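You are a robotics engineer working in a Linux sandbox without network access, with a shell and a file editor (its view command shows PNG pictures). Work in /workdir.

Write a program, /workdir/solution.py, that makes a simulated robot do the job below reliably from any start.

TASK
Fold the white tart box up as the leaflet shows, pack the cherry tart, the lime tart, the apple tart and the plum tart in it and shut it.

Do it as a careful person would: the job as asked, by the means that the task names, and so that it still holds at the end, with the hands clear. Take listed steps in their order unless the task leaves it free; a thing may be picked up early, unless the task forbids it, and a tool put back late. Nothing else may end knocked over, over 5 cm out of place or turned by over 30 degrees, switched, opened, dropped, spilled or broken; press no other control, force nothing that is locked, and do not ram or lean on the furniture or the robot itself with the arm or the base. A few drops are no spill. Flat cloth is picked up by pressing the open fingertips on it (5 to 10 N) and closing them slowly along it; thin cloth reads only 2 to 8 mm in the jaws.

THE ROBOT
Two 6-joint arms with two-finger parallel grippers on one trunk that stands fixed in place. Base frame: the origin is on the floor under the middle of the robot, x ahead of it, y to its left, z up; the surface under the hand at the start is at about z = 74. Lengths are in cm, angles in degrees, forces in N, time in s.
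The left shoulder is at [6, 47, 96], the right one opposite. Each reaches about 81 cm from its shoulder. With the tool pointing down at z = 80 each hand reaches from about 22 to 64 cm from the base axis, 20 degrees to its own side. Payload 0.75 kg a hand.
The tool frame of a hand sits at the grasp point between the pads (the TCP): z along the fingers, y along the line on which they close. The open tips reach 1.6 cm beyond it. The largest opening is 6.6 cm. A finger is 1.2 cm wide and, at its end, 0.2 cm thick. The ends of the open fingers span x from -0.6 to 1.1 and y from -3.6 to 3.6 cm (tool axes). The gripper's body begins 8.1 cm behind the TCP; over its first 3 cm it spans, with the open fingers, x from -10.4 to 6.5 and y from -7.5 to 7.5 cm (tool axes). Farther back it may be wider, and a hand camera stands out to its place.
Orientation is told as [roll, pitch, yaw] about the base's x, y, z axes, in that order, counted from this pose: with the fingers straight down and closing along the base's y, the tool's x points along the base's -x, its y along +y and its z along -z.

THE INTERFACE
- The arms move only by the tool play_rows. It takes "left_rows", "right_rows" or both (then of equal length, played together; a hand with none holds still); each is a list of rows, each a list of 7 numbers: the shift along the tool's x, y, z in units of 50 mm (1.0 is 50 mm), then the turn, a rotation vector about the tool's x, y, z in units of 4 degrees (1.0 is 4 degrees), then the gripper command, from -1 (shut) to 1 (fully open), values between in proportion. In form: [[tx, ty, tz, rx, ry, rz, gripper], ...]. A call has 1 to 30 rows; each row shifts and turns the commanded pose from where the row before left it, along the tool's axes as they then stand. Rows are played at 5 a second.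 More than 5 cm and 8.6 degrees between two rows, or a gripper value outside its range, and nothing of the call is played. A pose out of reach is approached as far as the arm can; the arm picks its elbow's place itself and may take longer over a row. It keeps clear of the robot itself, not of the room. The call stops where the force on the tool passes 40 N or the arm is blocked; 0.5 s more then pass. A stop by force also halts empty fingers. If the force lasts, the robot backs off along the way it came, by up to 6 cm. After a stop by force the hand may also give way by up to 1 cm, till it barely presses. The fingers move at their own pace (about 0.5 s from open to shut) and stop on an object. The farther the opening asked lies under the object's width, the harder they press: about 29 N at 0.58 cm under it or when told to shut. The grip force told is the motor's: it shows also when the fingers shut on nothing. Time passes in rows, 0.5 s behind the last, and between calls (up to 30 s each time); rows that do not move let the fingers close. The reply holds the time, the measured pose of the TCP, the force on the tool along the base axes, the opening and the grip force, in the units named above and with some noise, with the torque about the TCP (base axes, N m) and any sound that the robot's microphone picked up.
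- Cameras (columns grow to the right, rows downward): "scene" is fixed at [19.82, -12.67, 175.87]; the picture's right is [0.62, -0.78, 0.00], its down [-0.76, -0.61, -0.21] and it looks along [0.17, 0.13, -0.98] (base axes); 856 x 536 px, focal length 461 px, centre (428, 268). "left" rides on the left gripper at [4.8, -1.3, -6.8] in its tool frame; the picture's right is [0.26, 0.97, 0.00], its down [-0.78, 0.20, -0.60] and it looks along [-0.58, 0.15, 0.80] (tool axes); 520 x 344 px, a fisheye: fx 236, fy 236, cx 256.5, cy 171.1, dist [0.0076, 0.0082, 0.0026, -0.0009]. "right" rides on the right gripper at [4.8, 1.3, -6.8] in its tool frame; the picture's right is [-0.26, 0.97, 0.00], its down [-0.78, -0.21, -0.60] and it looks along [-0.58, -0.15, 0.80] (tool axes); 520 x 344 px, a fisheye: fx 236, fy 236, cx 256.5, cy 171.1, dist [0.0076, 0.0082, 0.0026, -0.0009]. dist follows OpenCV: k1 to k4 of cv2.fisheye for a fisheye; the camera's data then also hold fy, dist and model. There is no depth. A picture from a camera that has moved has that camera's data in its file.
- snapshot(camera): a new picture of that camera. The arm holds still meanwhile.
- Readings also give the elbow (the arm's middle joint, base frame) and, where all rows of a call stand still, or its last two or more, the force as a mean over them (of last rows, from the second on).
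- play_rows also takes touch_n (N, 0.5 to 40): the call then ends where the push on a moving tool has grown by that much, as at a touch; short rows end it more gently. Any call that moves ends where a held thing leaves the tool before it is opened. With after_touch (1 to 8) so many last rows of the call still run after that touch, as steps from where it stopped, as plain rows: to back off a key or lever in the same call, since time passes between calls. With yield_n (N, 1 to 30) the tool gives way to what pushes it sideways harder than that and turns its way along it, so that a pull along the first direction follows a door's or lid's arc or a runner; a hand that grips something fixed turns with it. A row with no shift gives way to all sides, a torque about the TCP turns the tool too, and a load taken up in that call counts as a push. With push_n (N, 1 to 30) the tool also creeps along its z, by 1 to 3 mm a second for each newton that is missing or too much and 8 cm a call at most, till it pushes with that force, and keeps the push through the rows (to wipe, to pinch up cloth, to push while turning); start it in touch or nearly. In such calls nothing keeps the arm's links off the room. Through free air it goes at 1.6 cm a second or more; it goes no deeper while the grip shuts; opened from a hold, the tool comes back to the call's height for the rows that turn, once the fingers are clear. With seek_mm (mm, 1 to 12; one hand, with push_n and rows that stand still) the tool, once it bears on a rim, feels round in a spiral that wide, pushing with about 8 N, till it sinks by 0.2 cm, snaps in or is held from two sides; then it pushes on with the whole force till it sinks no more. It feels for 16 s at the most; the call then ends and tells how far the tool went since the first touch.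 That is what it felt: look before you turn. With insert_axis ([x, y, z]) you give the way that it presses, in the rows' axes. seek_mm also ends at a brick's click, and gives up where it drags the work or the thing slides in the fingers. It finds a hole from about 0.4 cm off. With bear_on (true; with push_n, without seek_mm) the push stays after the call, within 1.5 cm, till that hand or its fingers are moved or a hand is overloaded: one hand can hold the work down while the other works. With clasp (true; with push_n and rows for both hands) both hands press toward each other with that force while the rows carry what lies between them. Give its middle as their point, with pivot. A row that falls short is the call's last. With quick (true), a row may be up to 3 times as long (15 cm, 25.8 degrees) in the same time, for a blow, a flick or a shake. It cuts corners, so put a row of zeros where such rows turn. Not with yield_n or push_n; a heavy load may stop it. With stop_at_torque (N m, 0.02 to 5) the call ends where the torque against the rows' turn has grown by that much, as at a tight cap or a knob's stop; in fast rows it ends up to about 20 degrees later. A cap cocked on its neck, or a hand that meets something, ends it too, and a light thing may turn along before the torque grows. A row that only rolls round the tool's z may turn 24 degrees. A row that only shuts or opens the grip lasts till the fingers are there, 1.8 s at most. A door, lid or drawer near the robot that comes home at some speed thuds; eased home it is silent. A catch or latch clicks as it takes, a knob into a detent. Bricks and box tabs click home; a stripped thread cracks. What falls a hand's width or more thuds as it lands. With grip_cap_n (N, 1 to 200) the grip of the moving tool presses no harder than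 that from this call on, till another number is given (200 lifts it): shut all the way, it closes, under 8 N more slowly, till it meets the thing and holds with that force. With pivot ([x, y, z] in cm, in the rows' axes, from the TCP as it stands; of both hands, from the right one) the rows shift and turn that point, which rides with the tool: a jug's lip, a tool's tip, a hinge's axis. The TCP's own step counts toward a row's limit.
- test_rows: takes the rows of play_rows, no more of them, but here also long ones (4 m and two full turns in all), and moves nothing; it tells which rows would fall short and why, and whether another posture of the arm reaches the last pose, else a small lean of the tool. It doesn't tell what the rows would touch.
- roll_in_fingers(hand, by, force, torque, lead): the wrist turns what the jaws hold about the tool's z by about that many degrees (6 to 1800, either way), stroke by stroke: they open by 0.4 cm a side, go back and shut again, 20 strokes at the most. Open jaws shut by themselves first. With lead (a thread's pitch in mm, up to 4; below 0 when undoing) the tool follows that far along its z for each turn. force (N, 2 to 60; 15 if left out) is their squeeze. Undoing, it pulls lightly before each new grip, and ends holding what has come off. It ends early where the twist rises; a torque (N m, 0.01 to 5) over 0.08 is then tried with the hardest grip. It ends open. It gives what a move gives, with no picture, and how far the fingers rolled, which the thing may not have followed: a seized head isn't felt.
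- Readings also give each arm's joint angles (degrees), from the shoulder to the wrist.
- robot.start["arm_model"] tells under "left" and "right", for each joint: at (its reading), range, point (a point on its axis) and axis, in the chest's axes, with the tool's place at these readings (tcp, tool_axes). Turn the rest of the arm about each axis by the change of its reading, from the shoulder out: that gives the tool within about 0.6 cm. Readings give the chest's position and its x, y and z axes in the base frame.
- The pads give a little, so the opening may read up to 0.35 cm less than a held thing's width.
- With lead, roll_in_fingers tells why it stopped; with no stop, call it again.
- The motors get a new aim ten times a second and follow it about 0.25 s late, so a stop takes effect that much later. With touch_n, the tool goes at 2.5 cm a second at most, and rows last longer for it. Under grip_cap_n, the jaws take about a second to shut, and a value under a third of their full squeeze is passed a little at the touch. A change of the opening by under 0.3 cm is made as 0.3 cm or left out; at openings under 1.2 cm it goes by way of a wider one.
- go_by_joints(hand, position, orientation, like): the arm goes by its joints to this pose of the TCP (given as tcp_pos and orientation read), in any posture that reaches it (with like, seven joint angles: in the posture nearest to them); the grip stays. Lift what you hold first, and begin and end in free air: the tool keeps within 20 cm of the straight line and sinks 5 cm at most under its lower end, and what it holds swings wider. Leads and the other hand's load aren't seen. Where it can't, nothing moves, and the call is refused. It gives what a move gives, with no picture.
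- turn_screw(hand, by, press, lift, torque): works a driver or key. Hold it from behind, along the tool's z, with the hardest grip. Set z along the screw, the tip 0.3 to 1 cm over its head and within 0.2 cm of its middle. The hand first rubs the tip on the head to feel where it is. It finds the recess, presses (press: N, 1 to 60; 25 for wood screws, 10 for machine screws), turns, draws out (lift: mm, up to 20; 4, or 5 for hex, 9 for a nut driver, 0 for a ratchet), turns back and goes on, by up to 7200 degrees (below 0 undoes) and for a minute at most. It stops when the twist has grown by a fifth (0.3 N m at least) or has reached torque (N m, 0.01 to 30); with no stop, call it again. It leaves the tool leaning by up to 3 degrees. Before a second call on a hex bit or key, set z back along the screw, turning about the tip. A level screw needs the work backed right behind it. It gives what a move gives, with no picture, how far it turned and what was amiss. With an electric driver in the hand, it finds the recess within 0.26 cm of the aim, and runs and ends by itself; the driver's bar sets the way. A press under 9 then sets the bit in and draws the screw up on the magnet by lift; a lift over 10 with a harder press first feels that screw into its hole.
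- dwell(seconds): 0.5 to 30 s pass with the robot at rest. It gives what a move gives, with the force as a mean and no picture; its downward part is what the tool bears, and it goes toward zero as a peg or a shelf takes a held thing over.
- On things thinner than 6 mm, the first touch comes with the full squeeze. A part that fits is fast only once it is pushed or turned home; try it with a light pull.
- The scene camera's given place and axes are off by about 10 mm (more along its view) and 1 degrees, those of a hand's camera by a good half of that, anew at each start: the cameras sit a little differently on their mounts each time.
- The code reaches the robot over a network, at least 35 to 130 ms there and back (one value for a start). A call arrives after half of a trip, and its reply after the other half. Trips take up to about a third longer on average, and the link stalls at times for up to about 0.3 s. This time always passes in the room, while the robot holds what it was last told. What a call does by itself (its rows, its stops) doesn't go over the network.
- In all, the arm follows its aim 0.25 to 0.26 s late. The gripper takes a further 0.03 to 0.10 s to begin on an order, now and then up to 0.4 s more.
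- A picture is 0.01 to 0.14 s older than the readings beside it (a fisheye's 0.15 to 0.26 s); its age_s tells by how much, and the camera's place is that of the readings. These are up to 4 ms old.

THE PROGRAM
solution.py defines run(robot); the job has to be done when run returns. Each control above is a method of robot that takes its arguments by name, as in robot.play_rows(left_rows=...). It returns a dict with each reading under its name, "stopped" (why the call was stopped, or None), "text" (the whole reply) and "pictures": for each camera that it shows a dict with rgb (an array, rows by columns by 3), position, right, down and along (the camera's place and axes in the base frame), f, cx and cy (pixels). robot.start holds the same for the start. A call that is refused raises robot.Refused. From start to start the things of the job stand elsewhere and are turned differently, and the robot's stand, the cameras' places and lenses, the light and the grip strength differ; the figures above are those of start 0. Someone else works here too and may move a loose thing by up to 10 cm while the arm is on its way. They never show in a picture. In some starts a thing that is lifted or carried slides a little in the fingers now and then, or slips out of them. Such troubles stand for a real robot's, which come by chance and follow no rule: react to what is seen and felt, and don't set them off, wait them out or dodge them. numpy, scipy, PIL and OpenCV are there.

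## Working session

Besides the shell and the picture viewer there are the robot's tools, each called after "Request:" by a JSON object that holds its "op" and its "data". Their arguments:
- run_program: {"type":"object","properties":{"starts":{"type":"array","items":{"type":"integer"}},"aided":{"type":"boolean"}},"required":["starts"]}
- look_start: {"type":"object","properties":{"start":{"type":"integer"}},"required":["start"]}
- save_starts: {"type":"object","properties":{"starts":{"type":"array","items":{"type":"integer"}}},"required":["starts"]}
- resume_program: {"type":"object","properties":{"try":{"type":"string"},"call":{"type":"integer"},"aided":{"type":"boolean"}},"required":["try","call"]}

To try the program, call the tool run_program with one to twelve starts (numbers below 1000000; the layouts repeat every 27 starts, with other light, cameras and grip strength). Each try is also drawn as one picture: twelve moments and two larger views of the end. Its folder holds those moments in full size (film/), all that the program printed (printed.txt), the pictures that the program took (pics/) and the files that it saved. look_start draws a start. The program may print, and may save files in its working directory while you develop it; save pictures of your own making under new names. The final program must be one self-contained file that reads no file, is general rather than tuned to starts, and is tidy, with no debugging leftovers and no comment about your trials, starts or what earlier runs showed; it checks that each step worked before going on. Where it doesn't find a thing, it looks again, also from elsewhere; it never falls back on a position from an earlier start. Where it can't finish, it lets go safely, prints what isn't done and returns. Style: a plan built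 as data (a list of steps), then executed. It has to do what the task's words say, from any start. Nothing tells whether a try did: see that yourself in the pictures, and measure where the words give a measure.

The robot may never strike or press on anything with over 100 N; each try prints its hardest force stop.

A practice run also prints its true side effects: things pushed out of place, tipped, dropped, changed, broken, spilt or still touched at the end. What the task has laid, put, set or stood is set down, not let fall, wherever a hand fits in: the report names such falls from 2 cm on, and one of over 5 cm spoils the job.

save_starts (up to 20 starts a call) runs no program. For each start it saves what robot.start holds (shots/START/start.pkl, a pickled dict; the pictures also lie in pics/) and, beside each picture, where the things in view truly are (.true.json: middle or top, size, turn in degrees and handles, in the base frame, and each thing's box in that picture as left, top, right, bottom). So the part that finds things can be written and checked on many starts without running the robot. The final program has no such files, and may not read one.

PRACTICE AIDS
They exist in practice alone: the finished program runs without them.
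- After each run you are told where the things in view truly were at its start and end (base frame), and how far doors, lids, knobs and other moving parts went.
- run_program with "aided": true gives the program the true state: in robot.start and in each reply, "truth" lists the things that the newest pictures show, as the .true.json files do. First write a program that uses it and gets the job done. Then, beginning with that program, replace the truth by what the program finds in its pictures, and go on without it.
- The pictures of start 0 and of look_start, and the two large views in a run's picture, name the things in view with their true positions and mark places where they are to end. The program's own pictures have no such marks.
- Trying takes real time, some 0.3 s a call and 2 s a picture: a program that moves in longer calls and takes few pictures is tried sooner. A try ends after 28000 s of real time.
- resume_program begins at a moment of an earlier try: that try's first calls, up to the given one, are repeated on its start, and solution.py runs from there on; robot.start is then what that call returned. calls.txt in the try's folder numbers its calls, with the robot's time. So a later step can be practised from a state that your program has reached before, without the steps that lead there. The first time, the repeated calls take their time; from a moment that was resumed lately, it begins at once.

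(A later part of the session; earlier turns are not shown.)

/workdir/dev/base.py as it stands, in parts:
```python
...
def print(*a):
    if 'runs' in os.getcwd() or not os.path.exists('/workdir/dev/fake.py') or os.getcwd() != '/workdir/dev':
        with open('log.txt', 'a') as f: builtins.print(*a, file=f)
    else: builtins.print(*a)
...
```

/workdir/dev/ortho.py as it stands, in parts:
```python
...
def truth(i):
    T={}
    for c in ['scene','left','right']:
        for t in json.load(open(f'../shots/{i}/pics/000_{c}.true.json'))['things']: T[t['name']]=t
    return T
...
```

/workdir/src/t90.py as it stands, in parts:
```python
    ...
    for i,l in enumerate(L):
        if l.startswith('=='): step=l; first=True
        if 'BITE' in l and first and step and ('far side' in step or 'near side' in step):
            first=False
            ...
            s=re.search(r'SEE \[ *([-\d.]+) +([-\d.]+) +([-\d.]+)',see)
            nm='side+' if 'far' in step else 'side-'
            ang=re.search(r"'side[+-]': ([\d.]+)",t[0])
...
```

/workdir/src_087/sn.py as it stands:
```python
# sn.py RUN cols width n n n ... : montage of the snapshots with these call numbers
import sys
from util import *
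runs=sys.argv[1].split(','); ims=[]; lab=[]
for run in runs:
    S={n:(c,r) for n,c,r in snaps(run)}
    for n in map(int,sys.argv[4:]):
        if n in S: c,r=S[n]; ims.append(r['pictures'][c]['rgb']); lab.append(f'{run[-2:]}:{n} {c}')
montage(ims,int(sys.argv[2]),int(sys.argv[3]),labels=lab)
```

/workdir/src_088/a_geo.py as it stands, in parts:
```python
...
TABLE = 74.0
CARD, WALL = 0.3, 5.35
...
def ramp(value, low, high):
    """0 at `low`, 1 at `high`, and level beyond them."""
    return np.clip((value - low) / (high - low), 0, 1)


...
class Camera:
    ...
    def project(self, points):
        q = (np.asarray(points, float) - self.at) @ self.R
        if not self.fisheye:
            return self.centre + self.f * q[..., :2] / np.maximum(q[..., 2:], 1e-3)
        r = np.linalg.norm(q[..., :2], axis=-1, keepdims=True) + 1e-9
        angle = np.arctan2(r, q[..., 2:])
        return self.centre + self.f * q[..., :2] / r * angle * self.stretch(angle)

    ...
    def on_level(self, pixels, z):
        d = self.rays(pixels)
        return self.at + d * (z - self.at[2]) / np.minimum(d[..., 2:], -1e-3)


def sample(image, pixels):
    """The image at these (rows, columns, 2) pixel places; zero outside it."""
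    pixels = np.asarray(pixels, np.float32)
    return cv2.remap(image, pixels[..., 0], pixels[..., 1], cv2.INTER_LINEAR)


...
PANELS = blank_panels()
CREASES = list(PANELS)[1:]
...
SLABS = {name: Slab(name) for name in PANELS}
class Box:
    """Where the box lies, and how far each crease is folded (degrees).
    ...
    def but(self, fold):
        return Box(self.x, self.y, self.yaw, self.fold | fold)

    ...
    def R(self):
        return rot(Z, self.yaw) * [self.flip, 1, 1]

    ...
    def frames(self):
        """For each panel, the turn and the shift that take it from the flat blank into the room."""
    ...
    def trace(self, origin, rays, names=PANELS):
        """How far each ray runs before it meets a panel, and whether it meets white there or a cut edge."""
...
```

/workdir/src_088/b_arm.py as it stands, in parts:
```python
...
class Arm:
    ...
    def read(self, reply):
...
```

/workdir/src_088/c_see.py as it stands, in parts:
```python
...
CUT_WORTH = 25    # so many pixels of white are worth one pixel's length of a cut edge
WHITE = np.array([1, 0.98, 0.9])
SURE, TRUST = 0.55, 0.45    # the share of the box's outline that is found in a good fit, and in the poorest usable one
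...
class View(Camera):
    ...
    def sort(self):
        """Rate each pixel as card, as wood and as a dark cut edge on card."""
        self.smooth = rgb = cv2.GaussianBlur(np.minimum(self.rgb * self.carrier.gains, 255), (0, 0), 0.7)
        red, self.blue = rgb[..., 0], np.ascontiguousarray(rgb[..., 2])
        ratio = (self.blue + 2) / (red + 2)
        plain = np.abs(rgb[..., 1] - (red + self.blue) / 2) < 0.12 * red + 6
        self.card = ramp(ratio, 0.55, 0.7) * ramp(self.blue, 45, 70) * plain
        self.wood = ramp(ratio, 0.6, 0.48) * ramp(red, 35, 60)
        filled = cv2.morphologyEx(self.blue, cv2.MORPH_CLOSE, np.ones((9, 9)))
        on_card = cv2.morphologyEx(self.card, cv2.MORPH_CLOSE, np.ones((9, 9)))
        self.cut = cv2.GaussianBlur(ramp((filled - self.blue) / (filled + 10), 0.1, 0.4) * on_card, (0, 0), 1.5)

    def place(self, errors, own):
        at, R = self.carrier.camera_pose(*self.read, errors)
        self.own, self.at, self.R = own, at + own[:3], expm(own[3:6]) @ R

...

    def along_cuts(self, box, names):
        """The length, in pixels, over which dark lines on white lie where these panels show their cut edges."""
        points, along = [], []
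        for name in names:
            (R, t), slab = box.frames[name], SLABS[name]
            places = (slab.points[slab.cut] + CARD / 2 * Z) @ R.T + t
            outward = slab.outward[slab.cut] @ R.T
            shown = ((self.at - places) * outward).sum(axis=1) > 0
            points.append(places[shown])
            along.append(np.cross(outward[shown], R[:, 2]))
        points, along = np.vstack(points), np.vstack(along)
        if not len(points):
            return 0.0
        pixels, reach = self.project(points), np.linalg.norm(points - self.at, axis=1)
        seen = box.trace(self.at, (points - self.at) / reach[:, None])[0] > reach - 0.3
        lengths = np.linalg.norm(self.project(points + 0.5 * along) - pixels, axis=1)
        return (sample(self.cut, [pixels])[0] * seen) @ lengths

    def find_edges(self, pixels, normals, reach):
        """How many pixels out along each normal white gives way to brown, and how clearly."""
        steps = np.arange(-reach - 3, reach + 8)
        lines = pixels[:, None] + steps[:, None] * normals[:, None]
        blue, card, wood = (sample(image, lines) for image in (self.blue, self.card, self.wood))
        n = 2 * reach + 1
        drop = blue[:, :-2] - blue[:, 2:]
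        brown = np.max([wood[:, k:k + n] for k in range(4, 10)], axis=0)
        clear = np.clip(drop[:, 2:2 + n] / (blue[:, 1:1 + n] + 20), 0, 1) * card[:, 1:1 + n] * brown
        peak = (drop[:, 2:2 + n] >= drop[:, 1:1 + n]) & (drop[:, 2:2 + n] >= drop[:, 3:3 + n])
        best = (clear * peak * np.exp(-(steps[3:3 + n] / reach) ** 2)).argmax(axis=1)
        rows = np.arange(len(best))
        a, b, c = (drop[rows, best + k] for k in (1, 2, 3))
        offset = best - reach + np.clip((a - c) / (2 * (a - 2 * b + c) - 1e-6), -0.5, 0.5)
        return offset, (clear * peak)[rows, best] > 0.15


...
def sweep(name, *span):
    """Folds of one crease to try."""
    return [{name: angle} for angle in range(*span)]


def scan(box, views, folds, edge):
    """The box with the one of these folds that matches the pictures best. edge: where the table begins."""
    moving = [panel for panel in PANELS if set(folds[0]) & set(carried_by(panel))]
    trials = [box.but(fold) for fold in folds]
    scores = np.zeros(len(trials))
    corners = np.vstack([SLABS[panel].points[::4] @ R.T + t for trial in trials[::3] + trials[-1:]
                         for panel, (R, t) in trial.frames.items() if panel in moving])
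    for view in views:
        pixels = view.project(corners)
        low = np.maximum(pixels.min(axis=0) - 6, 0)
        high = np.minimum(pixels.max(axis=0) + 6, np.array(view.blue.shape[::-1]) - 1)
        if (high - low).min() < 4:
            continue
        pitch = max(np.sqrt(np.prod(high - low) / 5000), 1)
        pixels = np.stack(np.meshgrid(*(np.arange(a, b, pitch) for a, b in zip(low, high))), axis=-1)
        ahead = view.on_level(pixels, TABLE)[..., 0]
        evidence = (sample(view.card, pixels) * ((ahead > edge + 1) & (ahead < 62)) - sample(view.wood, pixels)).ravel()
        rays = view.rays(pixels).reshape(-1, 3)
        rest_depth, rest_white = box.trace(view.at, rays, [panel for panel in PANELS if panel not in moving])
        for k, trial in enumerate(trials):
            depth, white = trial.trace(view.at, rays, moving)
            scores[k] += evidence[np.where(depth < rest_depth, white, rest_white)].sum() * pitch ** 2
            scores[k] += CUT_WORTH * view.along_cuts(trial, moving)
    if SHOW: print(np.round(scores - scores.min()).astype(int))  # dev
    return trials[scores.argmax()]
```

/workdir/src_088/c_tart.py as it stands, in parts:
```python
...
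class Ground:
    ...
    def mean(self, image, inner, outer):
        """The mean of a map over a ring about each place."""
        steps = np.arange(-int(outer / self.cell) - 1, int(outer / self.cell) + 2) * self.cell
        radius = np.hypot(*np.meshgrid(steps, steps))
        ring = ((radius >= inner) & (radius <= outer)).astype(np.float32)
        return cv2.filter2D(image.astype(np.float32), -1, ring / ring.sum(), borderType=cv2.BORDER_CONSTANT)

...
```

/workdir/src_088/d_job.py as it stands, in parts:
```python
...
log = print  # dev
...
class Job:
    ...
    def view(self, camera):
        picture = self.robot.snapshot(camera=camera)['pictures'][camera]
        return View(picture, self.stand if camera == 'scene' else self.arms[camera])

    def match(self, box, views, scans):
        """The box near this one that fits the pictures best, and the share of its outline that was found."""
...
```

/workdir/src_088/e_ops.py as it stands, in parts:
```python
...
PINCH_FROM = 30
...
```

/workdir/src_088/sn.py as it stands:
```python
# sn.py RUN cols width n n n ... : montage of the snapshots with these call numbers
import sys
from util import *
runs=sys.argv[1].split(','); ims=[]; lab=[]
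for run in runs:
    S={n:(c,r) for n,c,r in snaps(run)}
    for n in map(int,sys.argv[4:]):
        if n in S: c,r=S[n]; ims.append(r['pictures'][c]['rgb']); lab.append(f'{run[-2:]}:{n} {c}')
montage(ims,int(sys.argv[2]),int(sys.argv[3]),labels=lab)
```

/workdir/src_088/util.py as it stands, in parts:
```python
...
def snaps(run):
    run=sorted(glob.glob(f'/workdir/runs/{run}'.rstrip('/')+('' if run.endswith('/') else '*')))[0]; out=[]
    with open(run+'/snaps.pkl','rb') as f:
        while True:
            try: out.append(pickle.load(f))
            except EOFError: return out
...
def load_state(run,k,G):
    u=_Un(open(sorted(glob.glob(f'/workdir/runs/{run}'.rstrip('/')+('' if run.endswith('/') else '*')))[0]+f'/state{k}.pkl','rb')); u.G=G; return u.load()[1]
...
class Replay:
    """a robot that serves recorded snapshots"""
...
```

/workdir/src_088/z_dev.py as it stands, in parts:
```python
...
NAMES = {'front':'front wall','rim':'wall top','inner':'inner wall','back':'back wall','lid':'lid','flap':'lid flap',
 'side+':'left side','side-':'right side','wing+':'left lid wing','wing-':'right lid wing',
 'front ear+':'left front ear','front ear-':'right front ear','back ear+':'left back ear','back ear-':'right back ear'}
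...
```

```bash
cd /workdir/src; sed -i "s/l.startswith('==')/l.startswith('STEP')/; s/'far side' in step or 'near side' in step/\"'side\" in step/; s/'far' in step/'side+' in step/" t90.py; python3 t90.py | sort -k2,2 -s | cut -c1-140 | awk 'NR<=40 || NR>=60 && NR<=85'
```

```text
086_start1110 side+ ['-1', '0', '44'] bite 0.6 w 5.17 gf 4.9 est-true dx 0.21 moved dx 0.0 dyaw 3 ['49.5', '85.4']
086_start1112 side+ ['-1', '0', '44'] bite 0.61 w 4.9 gf 0.1 est-true dx -0.13 moved dx 0.1 dyaw 1 ['2.6', '80.0']
086_start1116 side+ ['-1', '0', '44'] bite 0.77 w 5.24 gf 6.4 est-true dx 0.40 moved dx -0.1 dyaw 2 ['50.7', '83.7']
086_start1117 side+ ['-1', '0', '44'] bite 0.68 w 5.19 gf 6.9 est-true dx -0.35 moved dx 0.0 dyaw 3 ['50.8', '81.8']
086_start1118 side+ ['-1', '0', '44'] bite 0.6 w 4.96 gf 0.0 est-true dx 0.28 moved dx 0.1 dyaw 1 ['4.1', '80.6']
086_start1120 side+ ['-1', '0', '44'] bite 0.67 w 5.2 gf 5.5 est-true dx 0.31 moved dx 0.0 dyaw 3 ['50.9', '84.1']
086_start1122 side+ ['1', '0', '44'] bite 0.72 w 5.33 gf 7.8 est-true dx 0.10 moved dx 0.1 dyaw 357 ['82.2', '52.5']
086_start1125 side+ ['-1', '0', '44'] bite 0.75 w 5.1 gf 0.0 est-true dx -0.13 moved dx 0.2 dyaw 2 ['5.8', '83.8']
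086_start1110 side- ['1', '0', '44'] bite 0.33 w 5.2 gf 6.3 est-true dx 0.23 moved dx -0.1 dyaw -2 ['50.4']
086_start1112 side- ['1', '0', '32'] bite 0.34 w 5.55 gf 7.2 est-true dx -0.04 moved dx 0.0 dyaw -1 ['39.1']
086_start1116 side- ['-1', '0', '40'] bite 0.18 w 5.26 gf 3.0 est-true dx 0.39 moved dx -0.2 dyaw 0 ['45.0']
086_start1117 side- ['1', '0', '44'] bite 0.37 w 5.21 gf 3.5 est-true dx -0.35 moved dx -0.2 dyaw 0 ['50.3']
086_start1118 side- ['1', '0', '32'] bite 0.43 w 5.56 gf 7.9 est-true dx 0.31 moved dx -0.1 dyaw 0 ['39.1']
086_start1120 side- ['-1', '0', '44'] bite 0.25 w 5.22 gf 6.9 est-true dx 0.41 moved dx -0.2 dyaw 0 ['51.0']
086_start1122 side- ['-1', '0', '32'] bite 0.08 w 5.04 gf 0.1 est-true dx 0.13 moved dx -0.2 dyaw 0 []
086_start1125 side- ['1', '0', '44'] bite 0.29 w 5.26 gf 7.0 est-true dx -0.12 moved dx 0.0 dyaw -1 ['51.0']
086_start1126 side- ['1', '0', '44'] bite 0.23 w 4.84 gf 0.1 est-true dx 0.09 moved dx -0.2 dyaw -1 ['13.6']Traceback (most recent call last):
  File "/workdir/src/t90.py", line 18, in <module>
    print(f[14:27],nm,st.split()[1:4],'bite',l.split()[1],'w',m[1],'gf',m[2],'est-true dx %.2f'%(float(s[1])-float(b[1])),'moved dx %.1f dyaw %.0f'%(float(a[1])-float(b[1]),float(a[3])-float(b[3])),re.findall(r"'side[+-]': ([\d.]+)",t[0]))
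                                                              ~^^^
TypeError: 'NoneType' object is not subscriptable
```

```bash
cd /workdir/src; cat x3.py rs.sh mk.sh; ls; grep -n "STEP 17" ../runs/088_start1208/log.txt; awk '/STEP 17/{f=1} f' ../runs/088_start1208/log.txt | grep -E "SEE|stroke|TRUTH|BITE" | head -60 | cut -c1-330 | sed -E "s/'(front|rim|inner|side.|front ear.|back ear.|back|lid|flap)': [-0-9.]+,? ?//g"
```

```text
RESUME = None
def run(robot): dev_run(robot, PLAN + [Step('wait', wait)], resume=RESUME)
#!/bin/bash
# rs.sh FOLDER STEP [EXP] : build a solution that resumes there
cd /workdir/src; sed "s/^RESUME = None/RESUME = ('$1', $2)/" ${3:-x3.py} > /tmp/x.py; ./mk.sh /tmp/x.py; grep "^STEP $2 " ../runs/$1/log.txt
#!/bin/bash
# mk.sh EXP START : library + harness + experiment -> solution.py, then a dry run
cd /workdir/src; cat [a-y]_*.py z_dev.py $1 | grep -v '# dev$' > ../solution.py; [ -n "$2" ] && python3 fake.py $2 | grep -e '!!' -e Error; date
a_geo.py
b_arm.py
c_see.py
c_tart.py
cal.pkl
d_job.py
e_ops.py
f_roll.py
fake.py
final.sh
g_pack.py
h_lid.py
i_plan.py
lg.py
lint.py
mk.sh
old
room9.png
rs.sh
sk.py
sn.py
st.py
t10.py
t11.py
t12.py
t13.py
t14.py
t15.py
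t16.py
t17.py
t18.py
t19.py
t20.py
t21.py
t22.py
t23.py
t24.py
t25.py
t26.py
t27.py
t28.py
t29.py
t30.py
t31.py
t32.py
t33.py
t34.py
t35.py
t36.py
t37.py
t38.py
t39.py
t40.py
t41.py
t42.py
t43.py
t44.py
t45.py
t46.py
t47.py
t48.py
t49.py
t5.py
t50.py
t51.py
t52.py
t53.py
t54.py
t55.py
t56.py
t57.py
t6.py
t7.py
t8.py
t9.py
t90.py
util.py
x1.py
x10.py
x11.py
x12.py
x13.py
x2.py
x3.py
x4.py
x5.py
x6.py
x7.py
x8.py
x9.py
z_dev.py
664:STEP 17 after call 515 t=760 crease_panel ['wing-', 86, 160, -1, -21, 2]
   [518] left TRUTH ([45.5, 2.1, 74.1], -1.0, 0) {'wing+': 89.7, }
   [519] right TRUTH ([45.5, 2.1, 74.1], -1.0, 0) {'wing+': 89.7, }
   SEE [46.09  2.36 -1.56] {'wing+': 90.3, } 0.89
   [522] right TRUTH ([45.5, 2.1, 74.1], -1.0, 0) {'wing+': 89.7, }
   [524] right TRUTH ([45.5, 2.1, 74.1], -1.0, 0) {'wing+': 89.7, }
   [525] left TRUTH ([45.5, 2.1, 74.1], -1.0, 0) {'wing+': 89.7, }
   SEE [45.96  2.27 -1.68] {'wing+': 90.7, 'wing-': 46.1, } 0.83
   stroke -1 0 32 0 1.5
   BITE 0.55 of 0.8
   [531] left TRUTH ([45.4, 2.1, 74.2], -2.0, 0) {'wing+': 89.7, }
   [533] left TRUTH ([45.4, 2.1, 74.2], -1.0, 0) {'wing+': 89.7, }
   [536] right TRUTH ([45.7, 2.3, 74.1], -1.0, 0) {'wing+': 89.7, }
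   [538] right TRUTH ([45.7, 2.3, 74.1], -1.0, 0) {'wing+': 89.7, }
   [539] left TRUTH ([45.7, 2.3, 74.1], -1.0, 0) {'wing+': 89.7, }
   SEE [46.21  2.53 -1.28] {'wing+': 90.9, 'wing-': 44.1, } 0.86
   stroke -1 0 32 0 1.5
   BITE 1.09 of 0.8
   [551] left TRUTH ([45.5, 2.0, 74.2], -2.0, 0) {'wing+': 89.7, }
   [553] left TRUTH ([45.6, 2.0, 74.2], -1.0, 0) {'wing+': 89.7, }
   [556] right TRUTH ([45.8, 2.2, 74.1], -1.0, 0) {'wing+': 89.6, }
   [558] right TRUTH ([45.8, 2.2, 74.1], -1.0, 0) {'wing+': 89.6, }
   [559] left TRUTH ([45.8, 2.2, 74.1], -1.0, 0) {'wing+': 89.6, }
   SEE [46.31  2.36 -1.16] {'wing+': 90.8, 'wing-': 42.9, } 0.85
   stroke -1 0 32 0 1.5
   BITE 1.06 of 0.8
   [572] left TRUTH ([45.6, 1.9, 74.2], -1.0, 0) {'wing+': 89.6, }
   [574] left TRUTH ([45.6, 1.9, 74.2], -1.0, 0) {'wing+': 89.6, }
   [577] right TRUTH ([45.9, 2.0, 74.1], -1.0, 0) {'wing+': 89.6, }
   [579] right TRUTH ([45.9, 2.0, 74.1], -1.0, 0) {'wing+': 89.6, }
   [580] left TRUTH ([45.9, 2.0, 74.1], -1.0, 0) {'wing+': 89.6, }
   SEE [46.38  2.22 -1.26] {'wing+': 90.8, 'wing-': 47.9, } 0.84
   stroke -1 0 32 0 1.5
   BITE 0.97 of 0.8
   [593] left TRUTH ([45.6, 1.6, 74.2], -2.0, 0) {'wing+': 89.6, }
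   [595] left TRUTH ([45.6, 1.6, 74.2], -2.0, 0) {'wing+': 89.6, }
   [598] right TRUTH ([45.8, 1.7, 74.1], -1.0, 0) {'wing+': 89.6, }
   [600] right TRUTH ([45.8, 1.7, 74.1], -1.0, 0) {'wing+': 89.6, }
   [601] left TRUTH ([45.8, 1.7, 74.1], -1.0, 0) {'wing+': 89.6, }
   SEE [46.3   1.93 -1.63] {'wing+': 90.7, 'wing-': 46.9, } 0.84
   stroke -1 0 32 0 1.5
   BITE 0.49 of 0.8
   [615] left TRUTH ([45.5, 1.4, 74.2], -2.0, 0) {'wing+': 89.6, }
   [617] left TRUTH ([45.5, 1.4, 74.2], -2.0, 0) {'wing+': 89.6, }
   [620] right TRUTH ([45.7, 1.4, 74.1], -1.0, 0) {'wing+': 89.5, }
   [622] right TRUTH ([45.7, 1.4, 74.1], -1.0, 0) {'wing+': 89.5, }
   [623] left TRUTH ([45.7, 1.4, 74.1], -1.0, 0) {'wing+': 89.5, }
   SEE [46.22  1.64 -1.75] {'wing+': 90.7, 'wing-': 46.5, } 0.84
   stroke -1 0 32 0 1.5
   BITE 1.27 of 0.8
   [633] left TRUTH ([45.6, 1.3, 74.2], -2.0, 0) {'wing+': 89.5, }
   [635] left TRUTH ([45.6, 1.3, 74.2], -2.0, 0) {'wing+': 89.5, }
   [638] right TRUTH ([45.9, 1.5, 74.1], -1.0, 0) {'wing+': 89.5, }
   [640] right TRUTH ([45.9, 1.5, 74.1], -1.0, 0) {'wing+': 89.5, }
   [641] left TRUTH ([45.9, 1.5, 74.1], -1.0, 0) {'wing+': 89.5, }
   SEE [46.4   1.66 -1.39] {'wing+': 90.7, 'wing-': 36.2, } 0.88
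   stroke -1 0 32 0 1.5
   BITE 1.06 of 0.8
   [648] left TRUTH ([45.9, 1.5, 74.2], -1.0, 0) {'wing+': 89.5, }
   [650] left TRUTH ([45.9, 1.5, 74.2], -1.0, 0) {'wing+': 89.5, }
   [653] right TRUTH ([46.1, 1.6, 74.1], -1.0, 0) {'wing+': 89.5, }
```

```bash
cd /workdir/src; cat util.py z_dev.py | head -220; python3 sn.py 088_start1208/ 3 520 522 524 525
```

```text
import json, pickle, glob, os, time
import numpy as np
from PIL import Image
np.set_printoptions(precision=2, suppress=True, linewidth=200)
NAMES = {'front':'front wall','rim':'wall top','inner':'inner wall','back':'back wall','lid':'lid','flap':'lid flap',
 'side+':'left side','side-':'right side','wing+':'left lid wing','wing-':'right lid wing',
 'front ear+':'left front ear','front ear-':'right front ear','back ear+':'left back ear','back ear-':'right back ear'}
def shot_truth(i):
    T={}
    for c in ['scene','left','right']:
        for t in json.load(open(f'/workdir/shots/{i}/pics/000_{c}.true.json'))['things']: T[t['name']]=t
    return T
def shot(i): return pickle.load(open(f'/workdir/shots/{i}/start.pkl','rb'))
def load_pic(path):
    p=json.load(open(path+'.json')); p['rgb']=np.array(Image.open(path+'.png').convert('RGB')); return p
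def montage(ims, cols, w, out='/tmp/m.png', labels=None):
    from PIL import ImageDraw
    ims=[Image.fromarray(i) if isinstance(i,np.ndarray) else i for i in ims]
    ims=[i.resize((w,int(i.height*w/i.width)),Image.LANCZOS) for i in ims]
    h=max(i.height for i in ims); M=Image.new('RGB',(cols*w,-(-len(ims)//cols)*h))
    for k,i in enumerate(ims):
        if labels: ImageDraw.Draw(i).text((3,3),str(labels[k]),fill=(0,255,255))
        M.paste(i,((k%cols)*w,(k//cols)*h))
    M.save(out); print(M.size)
def overlay(view, box, scale=2):
    import cv2
    im=cv2.resize(view.rgb,None,fx=scale,fy=scale,interpolation=cv2.INTER_CUBIC).copy()
    P,px,n,o=view.outline(box)
    if len(P):
        off,cl=view.find_edges(px,n,4)
        for p,c,d in zip(px,cl,off): cv2.circle(im,tuple(int(v) for v in ((p+.5)*scale-.5).round()),1,(0,200,0) if c and abs(d-view.own[6])<1.2 else (255,0,0),-1)
    return im
def snaps(run):
    run=sorted(glob.glob(f'/workdir/runs/{run}'.rstrip('/')+('' if run.endswith('/') else '*')))[0]; out=[]
    with open(run+'/snaps.pkl','rb') as f:
        while True:
            try: out.append(pickle.load(f))
            except EOFError: return out
def true_flat(T):
    """x,y,yaw from the parts' centres of a flat blank"""
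    c=np.array(T['white tart box']['centre'][:2]); A=[];B=[]
    for n,uv in (('lid flap',(0,-30.7)),('lid',(0,-20.9)),('inner wall',(0,16.45)),('wall top',(0,13.6)),('front wall',(0,10.72)),('back wall',(0,-10.72)),('left side',(10.72,0)),('right side',(-10.72,0)),('',(0,0))):
        t=T.get(('white tart box '+n).strip())
        if t: A.append(uv); B.append(t['centre'][:2])
    A=np.array(A,float);B=np.array(B); a=A-A.mean(0); b=B-B.mean(0)
    th=np.arctan2((a[:,0]*b[:,1]-a[:,1]*b[:,0]).sum(),(a*b).sum()); R=np.array([[np.cos(th),-np.sin(th)],[np.sin(th),np.cos(th)]])
    return (*(B.mean(0)-R@A.mean(0)),np.degrees(th))
class _Un(pickle.Unpickler):
    def persistent_load(self, name): return self.G[name]
def load_state(run,k,G):
    u=_Un(open(sorted(glob.glob(f'/workdir/runs/{run}'.rstrip('/')+('' if run.endswith('/') else '*')))[0]+f'/state{k}.pkl','rb')); u.G=G; return u.load()[1]
def truth_folds(r,old=None):
    T={t['name']:t for t in r.get('truth') or []}
    return (old or {})|{k:T['white tart box '+v]['now'] for k,v in NAMES.items() if 'white tart box '+v in T}
class Replay:
    """a robot that serves recorded snapshots"""
    def __init__(s,job,S): s.job,s.S=job,list(S); job.robot=s
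    def snapshot(s,camera):
        n,c,r=s.S.pop(0); assert c==camera,(n,c,camera)
        for a in s.job.arms.arm.values(): a.read(r)
        return r


# ================================================================ dev harness
import os, pickle, builtins, time, json
np.set_printoptions(precision=2, suppress=True, linewidth=220)
DRY = os.getcwd().startswith('/workdir/src')
def log(*a):
    if DRY: builtins.print(*a)
    else:
        with open('log.txt', 'a') as f: builtins.print(*a, file=f)
def start_no():
    try: return int(os.getcwd().split('start')[-1])
    except Exception: return int(os.environ.get('START', 0))
NAMES = {'front':'front wall','rim':'wall top','inner':'inner wall','back':'back wall','lid':'lid','flap':'lid flap',
 'side+':'left side','side-':'right side','wing+':'left lid wing','wing-':'right lid wing',
 'front ear+':'left front ear','front ear-':'right front ear','back ear+':'left back ear','back ear-':'right back ear'}
class Spy:
    """logs every call"""
    def __init__(s, robot, n=0):
        s.r = robot; s.start = robot.start; s.n = n; s.Refused = getattr(robot, 'Refused', Exception); s.last = s.moved = robot.start; s.truth = {}; s.frame = None
        s.note(robot.start)
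    def note(s, r):
        s.seen = {t['name']: t for t in r.get('truth') or []}; s.truth.update(s.seen)
    def play_rows(s, **k):
        r = s.r.play_rows(**k); s.n += 1; s.last = s.moved = r
        extra = [l for l in r['text'].split('\n') if not l.startswith(('clock', 'left_', 'right_', 'chest', 'left joints', 'right joints', 'stops so'))]
        if extra: log('   !!', extra)
        return r
    def snapshot(s, camera):
        r = s.r.snapshot(camera=camera); s.n += 1; s.note(r)
        if s.seen:
            b = s.seen.get('white tart box')
            log(f'   [{s.n}] {camera} TRUTH', b and (b['centre'], b['yaw'] % 360 - 180, b['tilt']),
                {k: s.seen['white tart box ' + v]['now'] for k, v in NAMES.items() if abs(s.seen.get('white tart box ' + v, {'now': 0})['now']) > .9})
        if not DRY:
            with open('snaps.pkl', 'ab') as f: pickle.dump((s.n, camera, {k: v for k, v in (s.moved | r).items() if k not in ('text', 'arm_model')}), f)
        return r
    def __getattr__(s, name):
        def call(**k):
            r = getattr(s.r, name)(**k); s.n += 1; s.last = r; return r
        return call
def cheat(job):
    T = job.robot.truth
    job.box = job.box.but({k: T['white tart box ' + v]['now'] for k, v in NAMES.items() if 'white tart box ' + v in T})
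_go = Arms.go
def spy_go(self, poses, step=3.5, turn=7.0, rest=0, **options):
    spy = self.robot
    ways = {h: self[h].route(poses[h], step, turn) if h in poses else [(*self[h].want, self[h].width, 0, 0)] for h in SHOULDER}
    n = max(map(len, ways.values()))
    g = min((hand_gap(*(w[min(i, len(w) - 1)][:3] for w in ways.values())), i) for i in range(n))
    if g[0] < 2.3: log('   !!GAP', spy.n + 1, np.round(g, 1))
    for h in poses:
        e = min((ease(h, *w[:2]), i) for i, w in enumerate(ways[h]))
        if e[0] < 0: log('   !!EASE', spy.n + 1, h, np.round(e, 1), joints_for(h, *ways[h][e[1]][:2]))
        f = min((lambda P, r: (P[42:, 2] - r[42:]).min() - 74)(*hand_spheres(*w[:3])) for w in ways[h])
        if f < .5: log('   !!FLOOR', spy.n + 1, h, round(f, 1))
    ok = None
    try: _go(self, poses, step, turn, rest, **options)
    except Stopped as e: ok = e
    box = spy.frame() if spy.frame else Box(0, 0, 0); B, c = box.R, box.point(0, 0)
    for h in poses:
        a = self[h]; tip = poses[h][-1].tip; p, R = a.true_pose(); w = poses[h][-1]
        f = lambda p, R: B.T @ (p + R @ tip - c)
        log(f"[{spy.n}] t={spy.last['clock']:.0f} {h[0]} want {f(w.p, w.R)} off {f(p, R) - f(w.p, w.R)} r {(B.T @ np.degrees(logm(R @ w.R.T))).round(1)} F {(B.T @ a.force).round(0)} T {(B.T @ a.torque)} w {a.opening} gf {spy.last[h + '_finger_force']}")
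    if ok: raise ok
Arms.go = spy_go
class Pick(pickle.Pickler):
    def persistent_id(self, obj): return obj.__name__ if isinstance(obj, type) and obj.__module__ == __name__ else None
class Unpick(pickle.Unpickler):
    def persistent_load(self, name): return globals()[name]
def dev_run(robot, plan, resume=None, stop=None):
    """resume=(folder, step): go on from the state saved before that step"""
    first = 0
    if resume:
        first = resume[1]; n, job = Unpick(open(f'/workdir/runs/{resume[0]}/state{first}.pkl', 'rb')).load()
        spy = Spy(robot, n); job.robot = job.arms.robot = spy; job.arms.__dict__.setdefault('clicks', 0)
        for a in job.arms.arm.values(): a.__dict__.setdefault('trim', np.zeros(3)); a.__dict__.setdefault('tip', np.zeros(3)); a.__dict__.setdefault('told', a.want); a.__dict__.setdefault('adrift', False); a.__dict__.setdefault('gains', np.ones(3, np.float32))
        job.stand.__dict__.setdefault('gains', np.ones(3, np.float32))
        for k, v in dict(tarts={}, missed=[], packed=[], elbow_room=None, edge=24).items(): job.__dict__.setdefault(k, v)
        if isinstance(job.packed, list): job.packed = {n: job.box.local(np.r_[job.tarts.pop(n), 74])[:2] for n in job.packed}
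    else:
        spy = Spy(robot); job = Job(spy)
    spy.frame = lambda: job.box or Box(0, 0, 0)
    def save(k):
        job.robot = job.arms.robot = None
        with open('/tmp/state.pkl' if DRY else f'state{k}.pkl', 'wb') as f: Pick(f).dump((spy.n, job))
        job.robot = job.arms.robot = spy
    for k, step in list(enumerate(plan))[first:stop]:
        save(k); log(f'STEP {k} after call {spy.n} t={spy.last["clock"]:.0f}', step.action.__name__, list(step.settings.values()))
        try: attempt(job, step)
        except Failed as e: log('FAILED', e); builtins.print('FAILED', e); job.let_go(); return
    save(k + 1); log(f'STEP {k + 1} after call {spy.n} t={spy.last["clock"]:.0f}')
def park(job, end): job.park(job.hand(end))
def peek(job): cheat(job); job.survey(); job.view('scene')
def wait(job): job.robot.dwell(seconds=10); job.view('scene')
(1560, 344)
```

View /tmp/m.png

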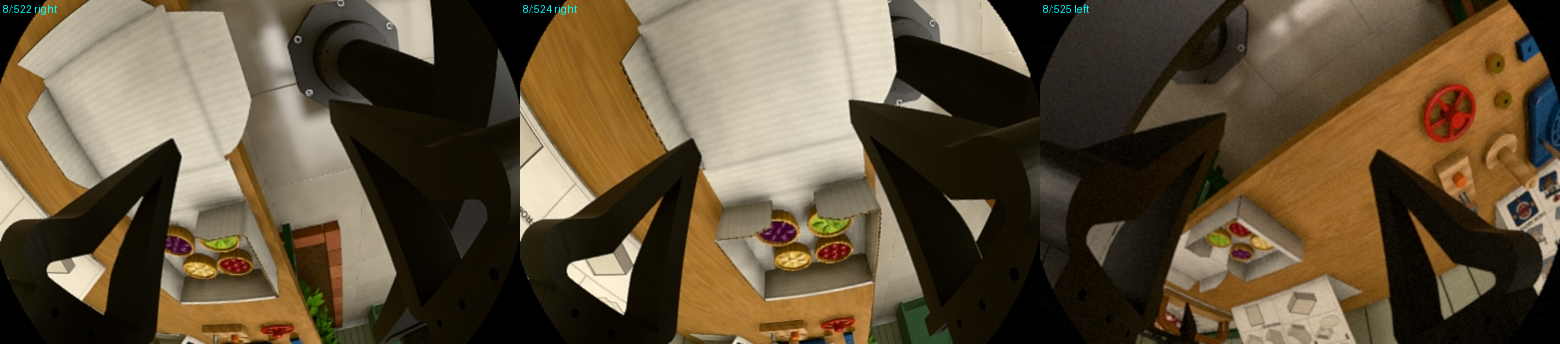

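```bash
cd /workdir/src; cat > t91.py <<'E'
# replay the inspections of crease steps: t91.py NAMES RUNGLOB...
import sys,re,ast
from t51 import *
import d_job, c_see
d_job.log=lambda *a:None
def cases(folder,names):
    L=open(folder+'/log.txt').read().splitlines(); step=None; shots=[]; prior=None; truth={}
    for l in L:
        m=re.match(r"STEP (\d+) .* (\w+) (\[.*\])",l)
        if m: step=(int(m[1]),m[2],ast.literal_eval(m[3])); shots=[]
        m=re.match(r" +\[(\d+)\] (\w+) TRUTH .*(\{.*\})",l)
        if m: shots.append(int(m[1])); truth=ast.literal_eval(m[3])
        elif re.match(r"\[\d+\]",l): shots.append(None)
        m=re.match(r" +SEE \[(.*)\] (\{.*\}) ([\d.]+)",l)
        if m:
            box=Box(*map(float,m[1].split()),ast.literal_eval(m[2]))
            if step[1]=='crease_panel' and step[2][0] in names and len(shots)>=4 and shots[-3] is None and None not in (shots[-4],shots[-2],shots[-1]):
                yield step,[shots[-4],shots[-2],shots[-1]],prior,box,truth.get(step[2][0],0.)
            prior=box; shots=[]
def test(folder,names,verbose=False):
    run=folder.split('/')[-1]+'/'; S=None; out=[]
    for step,ns,prior,box,true in cases(folder,names):
        if S is None: S={n:(n,c,r) for n,c,r in snaps(run)}
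        name=step[2][0]; job=load_state(run,step[0],G); Replay(job,[S[n] for n in ns])
        views=[job.view(S[n][1]) for n in ns]; angle=prior.fold[name]
        if angle>true+12: prior=prior.but({name:true})
        ears=[o for o in CREASES if PANELS[o][0]==name and 'ear' in o and angle>PINCH_FROM]
        new,share=job.match(prior,views,[sweep(name,0,int(min(angle+65,108)),3)]+[sweep(e,-40,9,8) for e in ears])
        out.append((name,ns[0],true,box.fold[name],new.fold[name]))
    return run,out
if __name__=='__main__':
    from multiprocessing import Pool
    from functools import partial
    names=sys.argv[1].split(','); folders=[f for g in sys.argv[2:] for f in sorted(glob.glob('/workdir/runs/'+g))]
    E=[]
    with Pool(2) as p:
        for run,out in p.imap(partial(test,names=names),folders):
            print(run,' '.join(f'{t:.0f}:{o-t:+.0f}/{n-t:+.0f}' for _,c,t,o,n in out)); E+=[(o-t,n-t) for _,c,t,o,n in out]
    E=np.abs(E); print(len(E),'mean',E.mean(0),'>6',(E>6).sum(0),'>12',(E>12).sum(0))
E
ls ../runs | grep -E "^08[0-8]" | awk -F'start' '{ if ($2%27==20) print }'; export OMP_NUM_THREADS=1; time python3 t91.py side-,wing- 087_start1181 088_start1208
```

```text
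086_start1127
087_start1154
087_start1181
088_start1208
087_start1181/ 0:+0/+0 14:-0/-0 30:-0/-0 41:-0/-0 74:-0/-0 81:-0/-1 0:+0/-0 29:+0/+0 41:+0/-0 80:-0/-0 90:-1/-1
088_start1208/ 0:+0/+1 14:-0/-0 23:+0/+0 33:-0/-0 74:-0/-0 81:-0/-0 0:+46/+46 0:+44/+44 0:+43/+43 0:+48/+48 0:+47/+47 0:+46/+46 0:+36/+36 0:+21/+21 1:+31/+31 0:+20/+20 1:+18/+18 0:+20/+20 0:+2/+2 22:-1/-1 31:+0/+0
32 mean [13.38 13.41] >6 [12 12] >12 [12 12]
real	0m9.143s
user	0m13.435s
sys	0m0.389s
```

```bash
cd /workdir/src; python3 - <<'E'
s=open('c_see.py').read()
s=s.replace('''        """Rate each pixel as card, as wood and as a dark cut edge on card."""''','''        """Rate each pixel as card, as wood, as a dark cut edge on card and as a step in brightness beside card."""''')
s=s.replace('''(0, 0), 1.5)

    def place(''','''(0, 0), 1.5)
        steep = np.hypot(*np.gradient(self.blue)) / (filled + 10)
        self.step = cv2.GaussianBlur(ramp(steep, 0.015, 0.06) * cv2.dilate(self.card, np.ones((5, 5))), (0, 0), 1.5)

    def place(''')
old=s[s.index('    def along_cuts'):s.index('    def find_edges')]
new='''    def along_cuts(self, box, names, edge):
        """The length, in pixels, over which the cut edges of these panels lie on what marks them in the picture.

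        That is a dark line where the cut faces the camera, and any step in brightness where the floor is behind it.
        """
        points, along, facing = [], [], []
        for name in names:
            (R, t), slab = box.frames[name], SLABS[name]
            points.append((slab.points[slab.cut] + CARD / 2 * Z) @ R.T + t)
            outward = slab.outward[slab.cut] @ R.T
            along.append(np.cross(outward, R[:, 2]))
            facing.append(((self.at - points[-1]) * outward).sum(axis=1) > 0)
        points, along, facing = np.vstack(points), np.vstack(along), np.concatenate(facing)
        pixels, reach = self.project(points), np.linalg.norm(points - self.at, axis=1)
        seen = box.trace(self.at, (points - self.at) / reach[:, None])[0] > reach - 0.3
        lengths = np.linalg.norm(self.project(points + 0.5 * along) - pixels, axis=1)
        over_floor = self.on_level(pixels, TABLE)[:, 0] < edge
        marks = np.maximum(sample(self.cut, [pixels])[0] * facing, STEP_WORTH * sample(self.step, [pixels])[0] * over_floor)
        return (marks * seen) @ lengths

'''
s=s.replace(old,new).replace("view.along_cuts(trial, moving)","view.along_cuts(trial, moving, edge)")
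s=s.replace("WHITE = np","STEP_WORTH = float(__import__('os').environ.get('SW', 1))\nWHITE = np")
open('c_see.py','w').write(s)
E
export OMP_NUM_THREADS=1; for w in 1 0.4; do SW=$w python3 t91.py side-,wing- 087_start1181 088_start1208 086_start1127 087_start1154; done
```

```text
087_start1181/ 0:+0/+1 14:-0/+0 30:-0/-0 41:-0/-0 74:-0/-0 81:-0/-1 0:+0/-0 29:+0/+0 41:+0/-0 80:-0/-0 90:-1/-1
088_start1208/ 0:+0/+1 14:-0/+0 23:+0/+0 33:-0/-0 74:-0/-0 81:-0/-0 0:+46/+1 0:+44/+1 0:+43/+1 0:+48/+1 0:+47/+1 0:+46/+0 0:+36/+1 0:+21/+0 1:+31/-1 0:+20/+0 1:+18/-1 0:+20/+0 0:+2/-0 22:-1/-0 31:+0/+0
086_start1127/ 0:+0/+0 0:+0/+0 14:-0/-0 21:-0/-0 27:-0/-0 32:-1/-1 61:-0/-0 72:-1/-1 77:+0/+0 77:-1/-1 78:+0/-0 77:-0/-0 78:-0/-0 78:-0/-0 78:-0/-0 78:-0/-0
087_start1154/ 0:+0/+1 15:+0/+1 31:+0/+0 69:+0/+0 81:+0/+0
53 mean [8.19 0.42] >6 [12  0] >12 [12  0]
087_start1181/ 0:+0/+1 14:-0/+0 30:-0/-0 41:-0/-0 74:-0/-0 81:-0/-1 0:+0/-0 29:+0/+0 41:+0/-0 80:-0/-0 90:-1/-1
088_start1208/ 0:+0/+1 14:-0/+0 23:+0/+0 33:-0/-0 74:-0/-0 81:-0/-0 0:+46/+1 0:+44/+1 0:+43/+1 0:+48/+1 0:+47/+1 0:+46/+0 0:+36/+1 0:+21/+0 1:+31/-1 0:+20/+0 1:+18/-1 0:+20/+0 0:+2/-0 22:-1/-0 31:+0/+0
086_start1127/ 0:+0/+0 0:+0/+0 14:-0/-0 21:-0/-0 27:-0/-0 32:-1/-1 61:-0/-0 72:-1/-1 77:+0/+0 77:-1/-1 78:+0/-0 77:-0/-0 78:-0/-0 78:-0/-0 78:-0/-0 78:-0/-0
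087_start1154/ 0:+0/+1 15:+0/+0 31:+0/+0 69:+0/+0 81:+0/+0
53 mean [8.19 0.42] >6 [12  0] >12 [12  0]
```

```bash
cd /workdir/src; grep -n -E "look\(|survey\(|sweep\(" f_roll.py g_pack.py h_lid.py; export OMP_NUM_THREADS=1; time SW=0.5 python3 t91.py side-,wing-,side+,wing+,flap,inner '088_start*' | cut -c1-400
```

```text
f_roll.py:117:        job.survey([UNLATCHED + [LATCHED]])
g_pack.py:175:        job.look([job.view(hand) for hand in SIGN])
h_lid.py:159:        job.look([job.view(side) for side in SIGN], [lid_folds(job)])
088_start1162/ 0:+0/+0 0:+0/+0 13:-0/-1 23:-1/-1 34:-1/-1 74:-1/-1 81:-1/-1 0:+1/+1 17:+2/+2 31:+1/+1 0:+0/+0 10:-0/-0 24:-1/-1 36:-0/-0 36:-1/-1 77:+0/-0 83:+0/+0 0:+0/+0 24:-1/-1 48:-1/-1 0:+0/-0 16:+0/-0 34:-0/-0 88:+0/-0 0:+0/+0 25:+0/+0 40:+0/+0 84:-1/-1 93:-1/-1
088_start1167/ 0:+0/+1 14:-0/-0 30:-1/-1 43:-1/-1 76:-0/-0 82:-0/-0 0:+0/+1 13:+1/+1 27:+2/+2 0:+0/+0 20:-0/-0 32:+0/+0 32:+0/+0 75:-0/-0 82:-0/-0 0:-2/-2 27:-3/-3 52:-2/-2 0:-2/-2 20:-3/-3 40:-1/-1 91:+1/+1 0:-3/-3 29:+0/+0 43:-0/-0 84:+0/+0 92:-1/-1
088_start1169/ 0:+0/+0 22:-0/-0 34:-0/-0 74:-1/-1 87:-1/-1 0:+0/+1 17:+2/+2 31:+2/+2 0:+0/+1 3:+0/+1 20:+0/+0 33:-1/-1 75:-1/-1 81:-1/-1 0:+0/+0 26:-0/-0 49:-0/-0 0:-2/-1 10:-1/-1 30:+1/+1 83:+1/+1 98:-0/-0 0:-2/-2 17:-1/-1 30:-0/-0 43:-1/-1 85:-1/-1 92:-1/-1
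088_start1172/ 0:+0/+1 0:+0/+0 13:+0/+0 30:-1/-1 40:-1/-1 75:-1/-1 82:-1/-1 0:+1/+1 16:+2/+2 30:+2/+2 0:+0/+0 19:-13/-13 18:-13/+34 18:-12/-23 18:-12/-17 18:-12/-15 18:-12/-16
088_start1173/ 0:+0/+0 22:-0/-0 34:-0/-0 73:-0/-0 85:-0/-0 0:+0/+0 16:+2/+2 30:+2/+2 0:+0/-0 6:-0/-0 23:-1/-1 34:-1/-1 34:-1/-1 74:+0/+0 82:-0/-0 0:+0/-0 25:-1/-1 51:-1/-1 0:+0/-1 15:-1/-1 35:-1/-1 87:-0/-0 0:+0/-0 24:-0/-0 43:-0/-1 82:-1/-1 92:-1/-1
088_start1175/ 0:+0/+1 13:-0/-0 24:-0/-0 38:-1/-1 68:-1/-1 80:-0/-0 80:-0/-1 85:-1/-1 0:+0/+1 14:+1/+1 29:+1/+1 0:+0/+0 17:+0/+0 33:+0/+0 74:-0/-0 74:-0/-0 82:-0/-0 0:+0/-1 27:-1/-1 52:-0/-0 0:-1/-1 15:-2/-2 38:-0/-0 89:-0/-0 0:+0/-1 23:+0/+0 38:-0/-0 83:-1/-1 92:-1/-1
088_start1176/ 0:+0/+0 0:+14/+14 0:+25/+25 0:+38/+38 0:+66/+66 0:+80/+80 0:+80/+80 0:+83/+83 0:+0/+1 12:+1/+1 22:+1/+1 83:-83/-83 83:-64/-64 83:-47/-47 83:-48/-49 83:-8/-8 83:-1/-1 0:+0/+1 29:+0/+0 53:-1/-1 0:+0/-1 0:+29/+29 0:+56/+56 0:+92/+92 92:-92/-93 92:-65/-65 92:-56/-56 92:-14/-14 92:-3/-3
088_start1177/ 0:+0/+1 14:-0/-0 29:-1/-1 44:-1/-1 71:-1/-1 79:-1/-1 79:-1/-1 84:-1/-1 0:+0/+1 16:+1/+1 26:+2/+2 0:+0/+0 18:+1/+1 30:-0/-0 75:-0/-0 82:-0/-0 0:-2/-2 28:-3/-3 52:-1/-1 0:+0/-1 17:-2/-2 40:-0/-0 92:-0/-0 0:-2/-2 28:+0/-0 37:-0/-0 81:-1/-1 91:-1/-1
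088_start1182/ 0:+0/+0 14:-0/-1 32:-1/-1 65:-1/-1 80:-0/-0 84:-1/-1 0:+0/+1 20:+1/+1 34:+1/+1 0:+0/+0 23:-0/-0 39:-0/-0 39:-1/-1 76:+0/+0 82:+0/+0 0:+1/+1 30:+0/-0 55:-0/-0 0:+0/-0 15:-1/-1 47:-0/-0 95:-0/-1 0:+0/+1 18:+0/+0 29:-0/-0 39:-1/-1 76:-1/-1 90:-2/-2
088_start1183/ 0:+0/-0 13:-0/-0 29:-1/-1 38:-1/-1 74:-0/-0 82:-0/-0 0:+0/+1 20:+1/+2 36:+2/+2 0:+0/+0 10:-0/-0 25:-0/-0 25:-0/-0 38:-0/-0 75:+0/+0 82:-0/-0 0:+0/-1 26:-1/-1 51:-0/-1 0:+0/-1 24:-0/-0 50:+0/+0 93:-0/-0 0:+0/-0 28:-0/-0 39:-0/-1 82:-1/-1 92:-1/-1
088_start1184/ 0:+0/+1 17:-0/-0 26:-1/-1 40:-1/-1 74:-2/-2 83:-1/-1 0:+0/+0 15:+2/+2 29:+2/+2 0:+0/+0 7:+0/-0 22:-0/-0 32:-0/-1 32:-0/-0 75:+0/-0 82:-0/-0 0:+0/-0 23:-1/-1 52:-1/-1 0:+0/-1 8:-1/-1 24:+0/-0 38:-0/-0 38:+0/+0 90:-0/-0 0:-1/-1 22:+0/+0 33:-0/-0 80:-0/-1 91:-1/-1
088_start1208/ 0:+0/+1 14:-0/+0 23:+0/+0 33:-0/-0 74:-0/-0 81:-0/-0 0:+0/+1 14:+2/+2 27:+2/+2 0:+0/+0 22:-0/-0 32:+0/+0 32:+0/+0 77:-0/-0 83:-0/-0 0:+0/-1 27:-2/-1 55:-1/-1 0:-1/-1 18:-2/-2 38:-1/-1 90:+0/+0 0:+46/+1 0:+44/+1 0:+43/+1 0:+48/+1 0:+47/+1 0:+46/+0 0:+36/+1 0:+21/+0 1:+31/-1 0:+20/+0 1:+18/-1 0:+20/+0 0:+2/-0 22:-1/-0 31:+0/+0
337 mean [5.11 4.08] >6 [37 25] >12 [33 24]
real	1m16.781s
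user	2m23.276s
sys	0m1.246s
```

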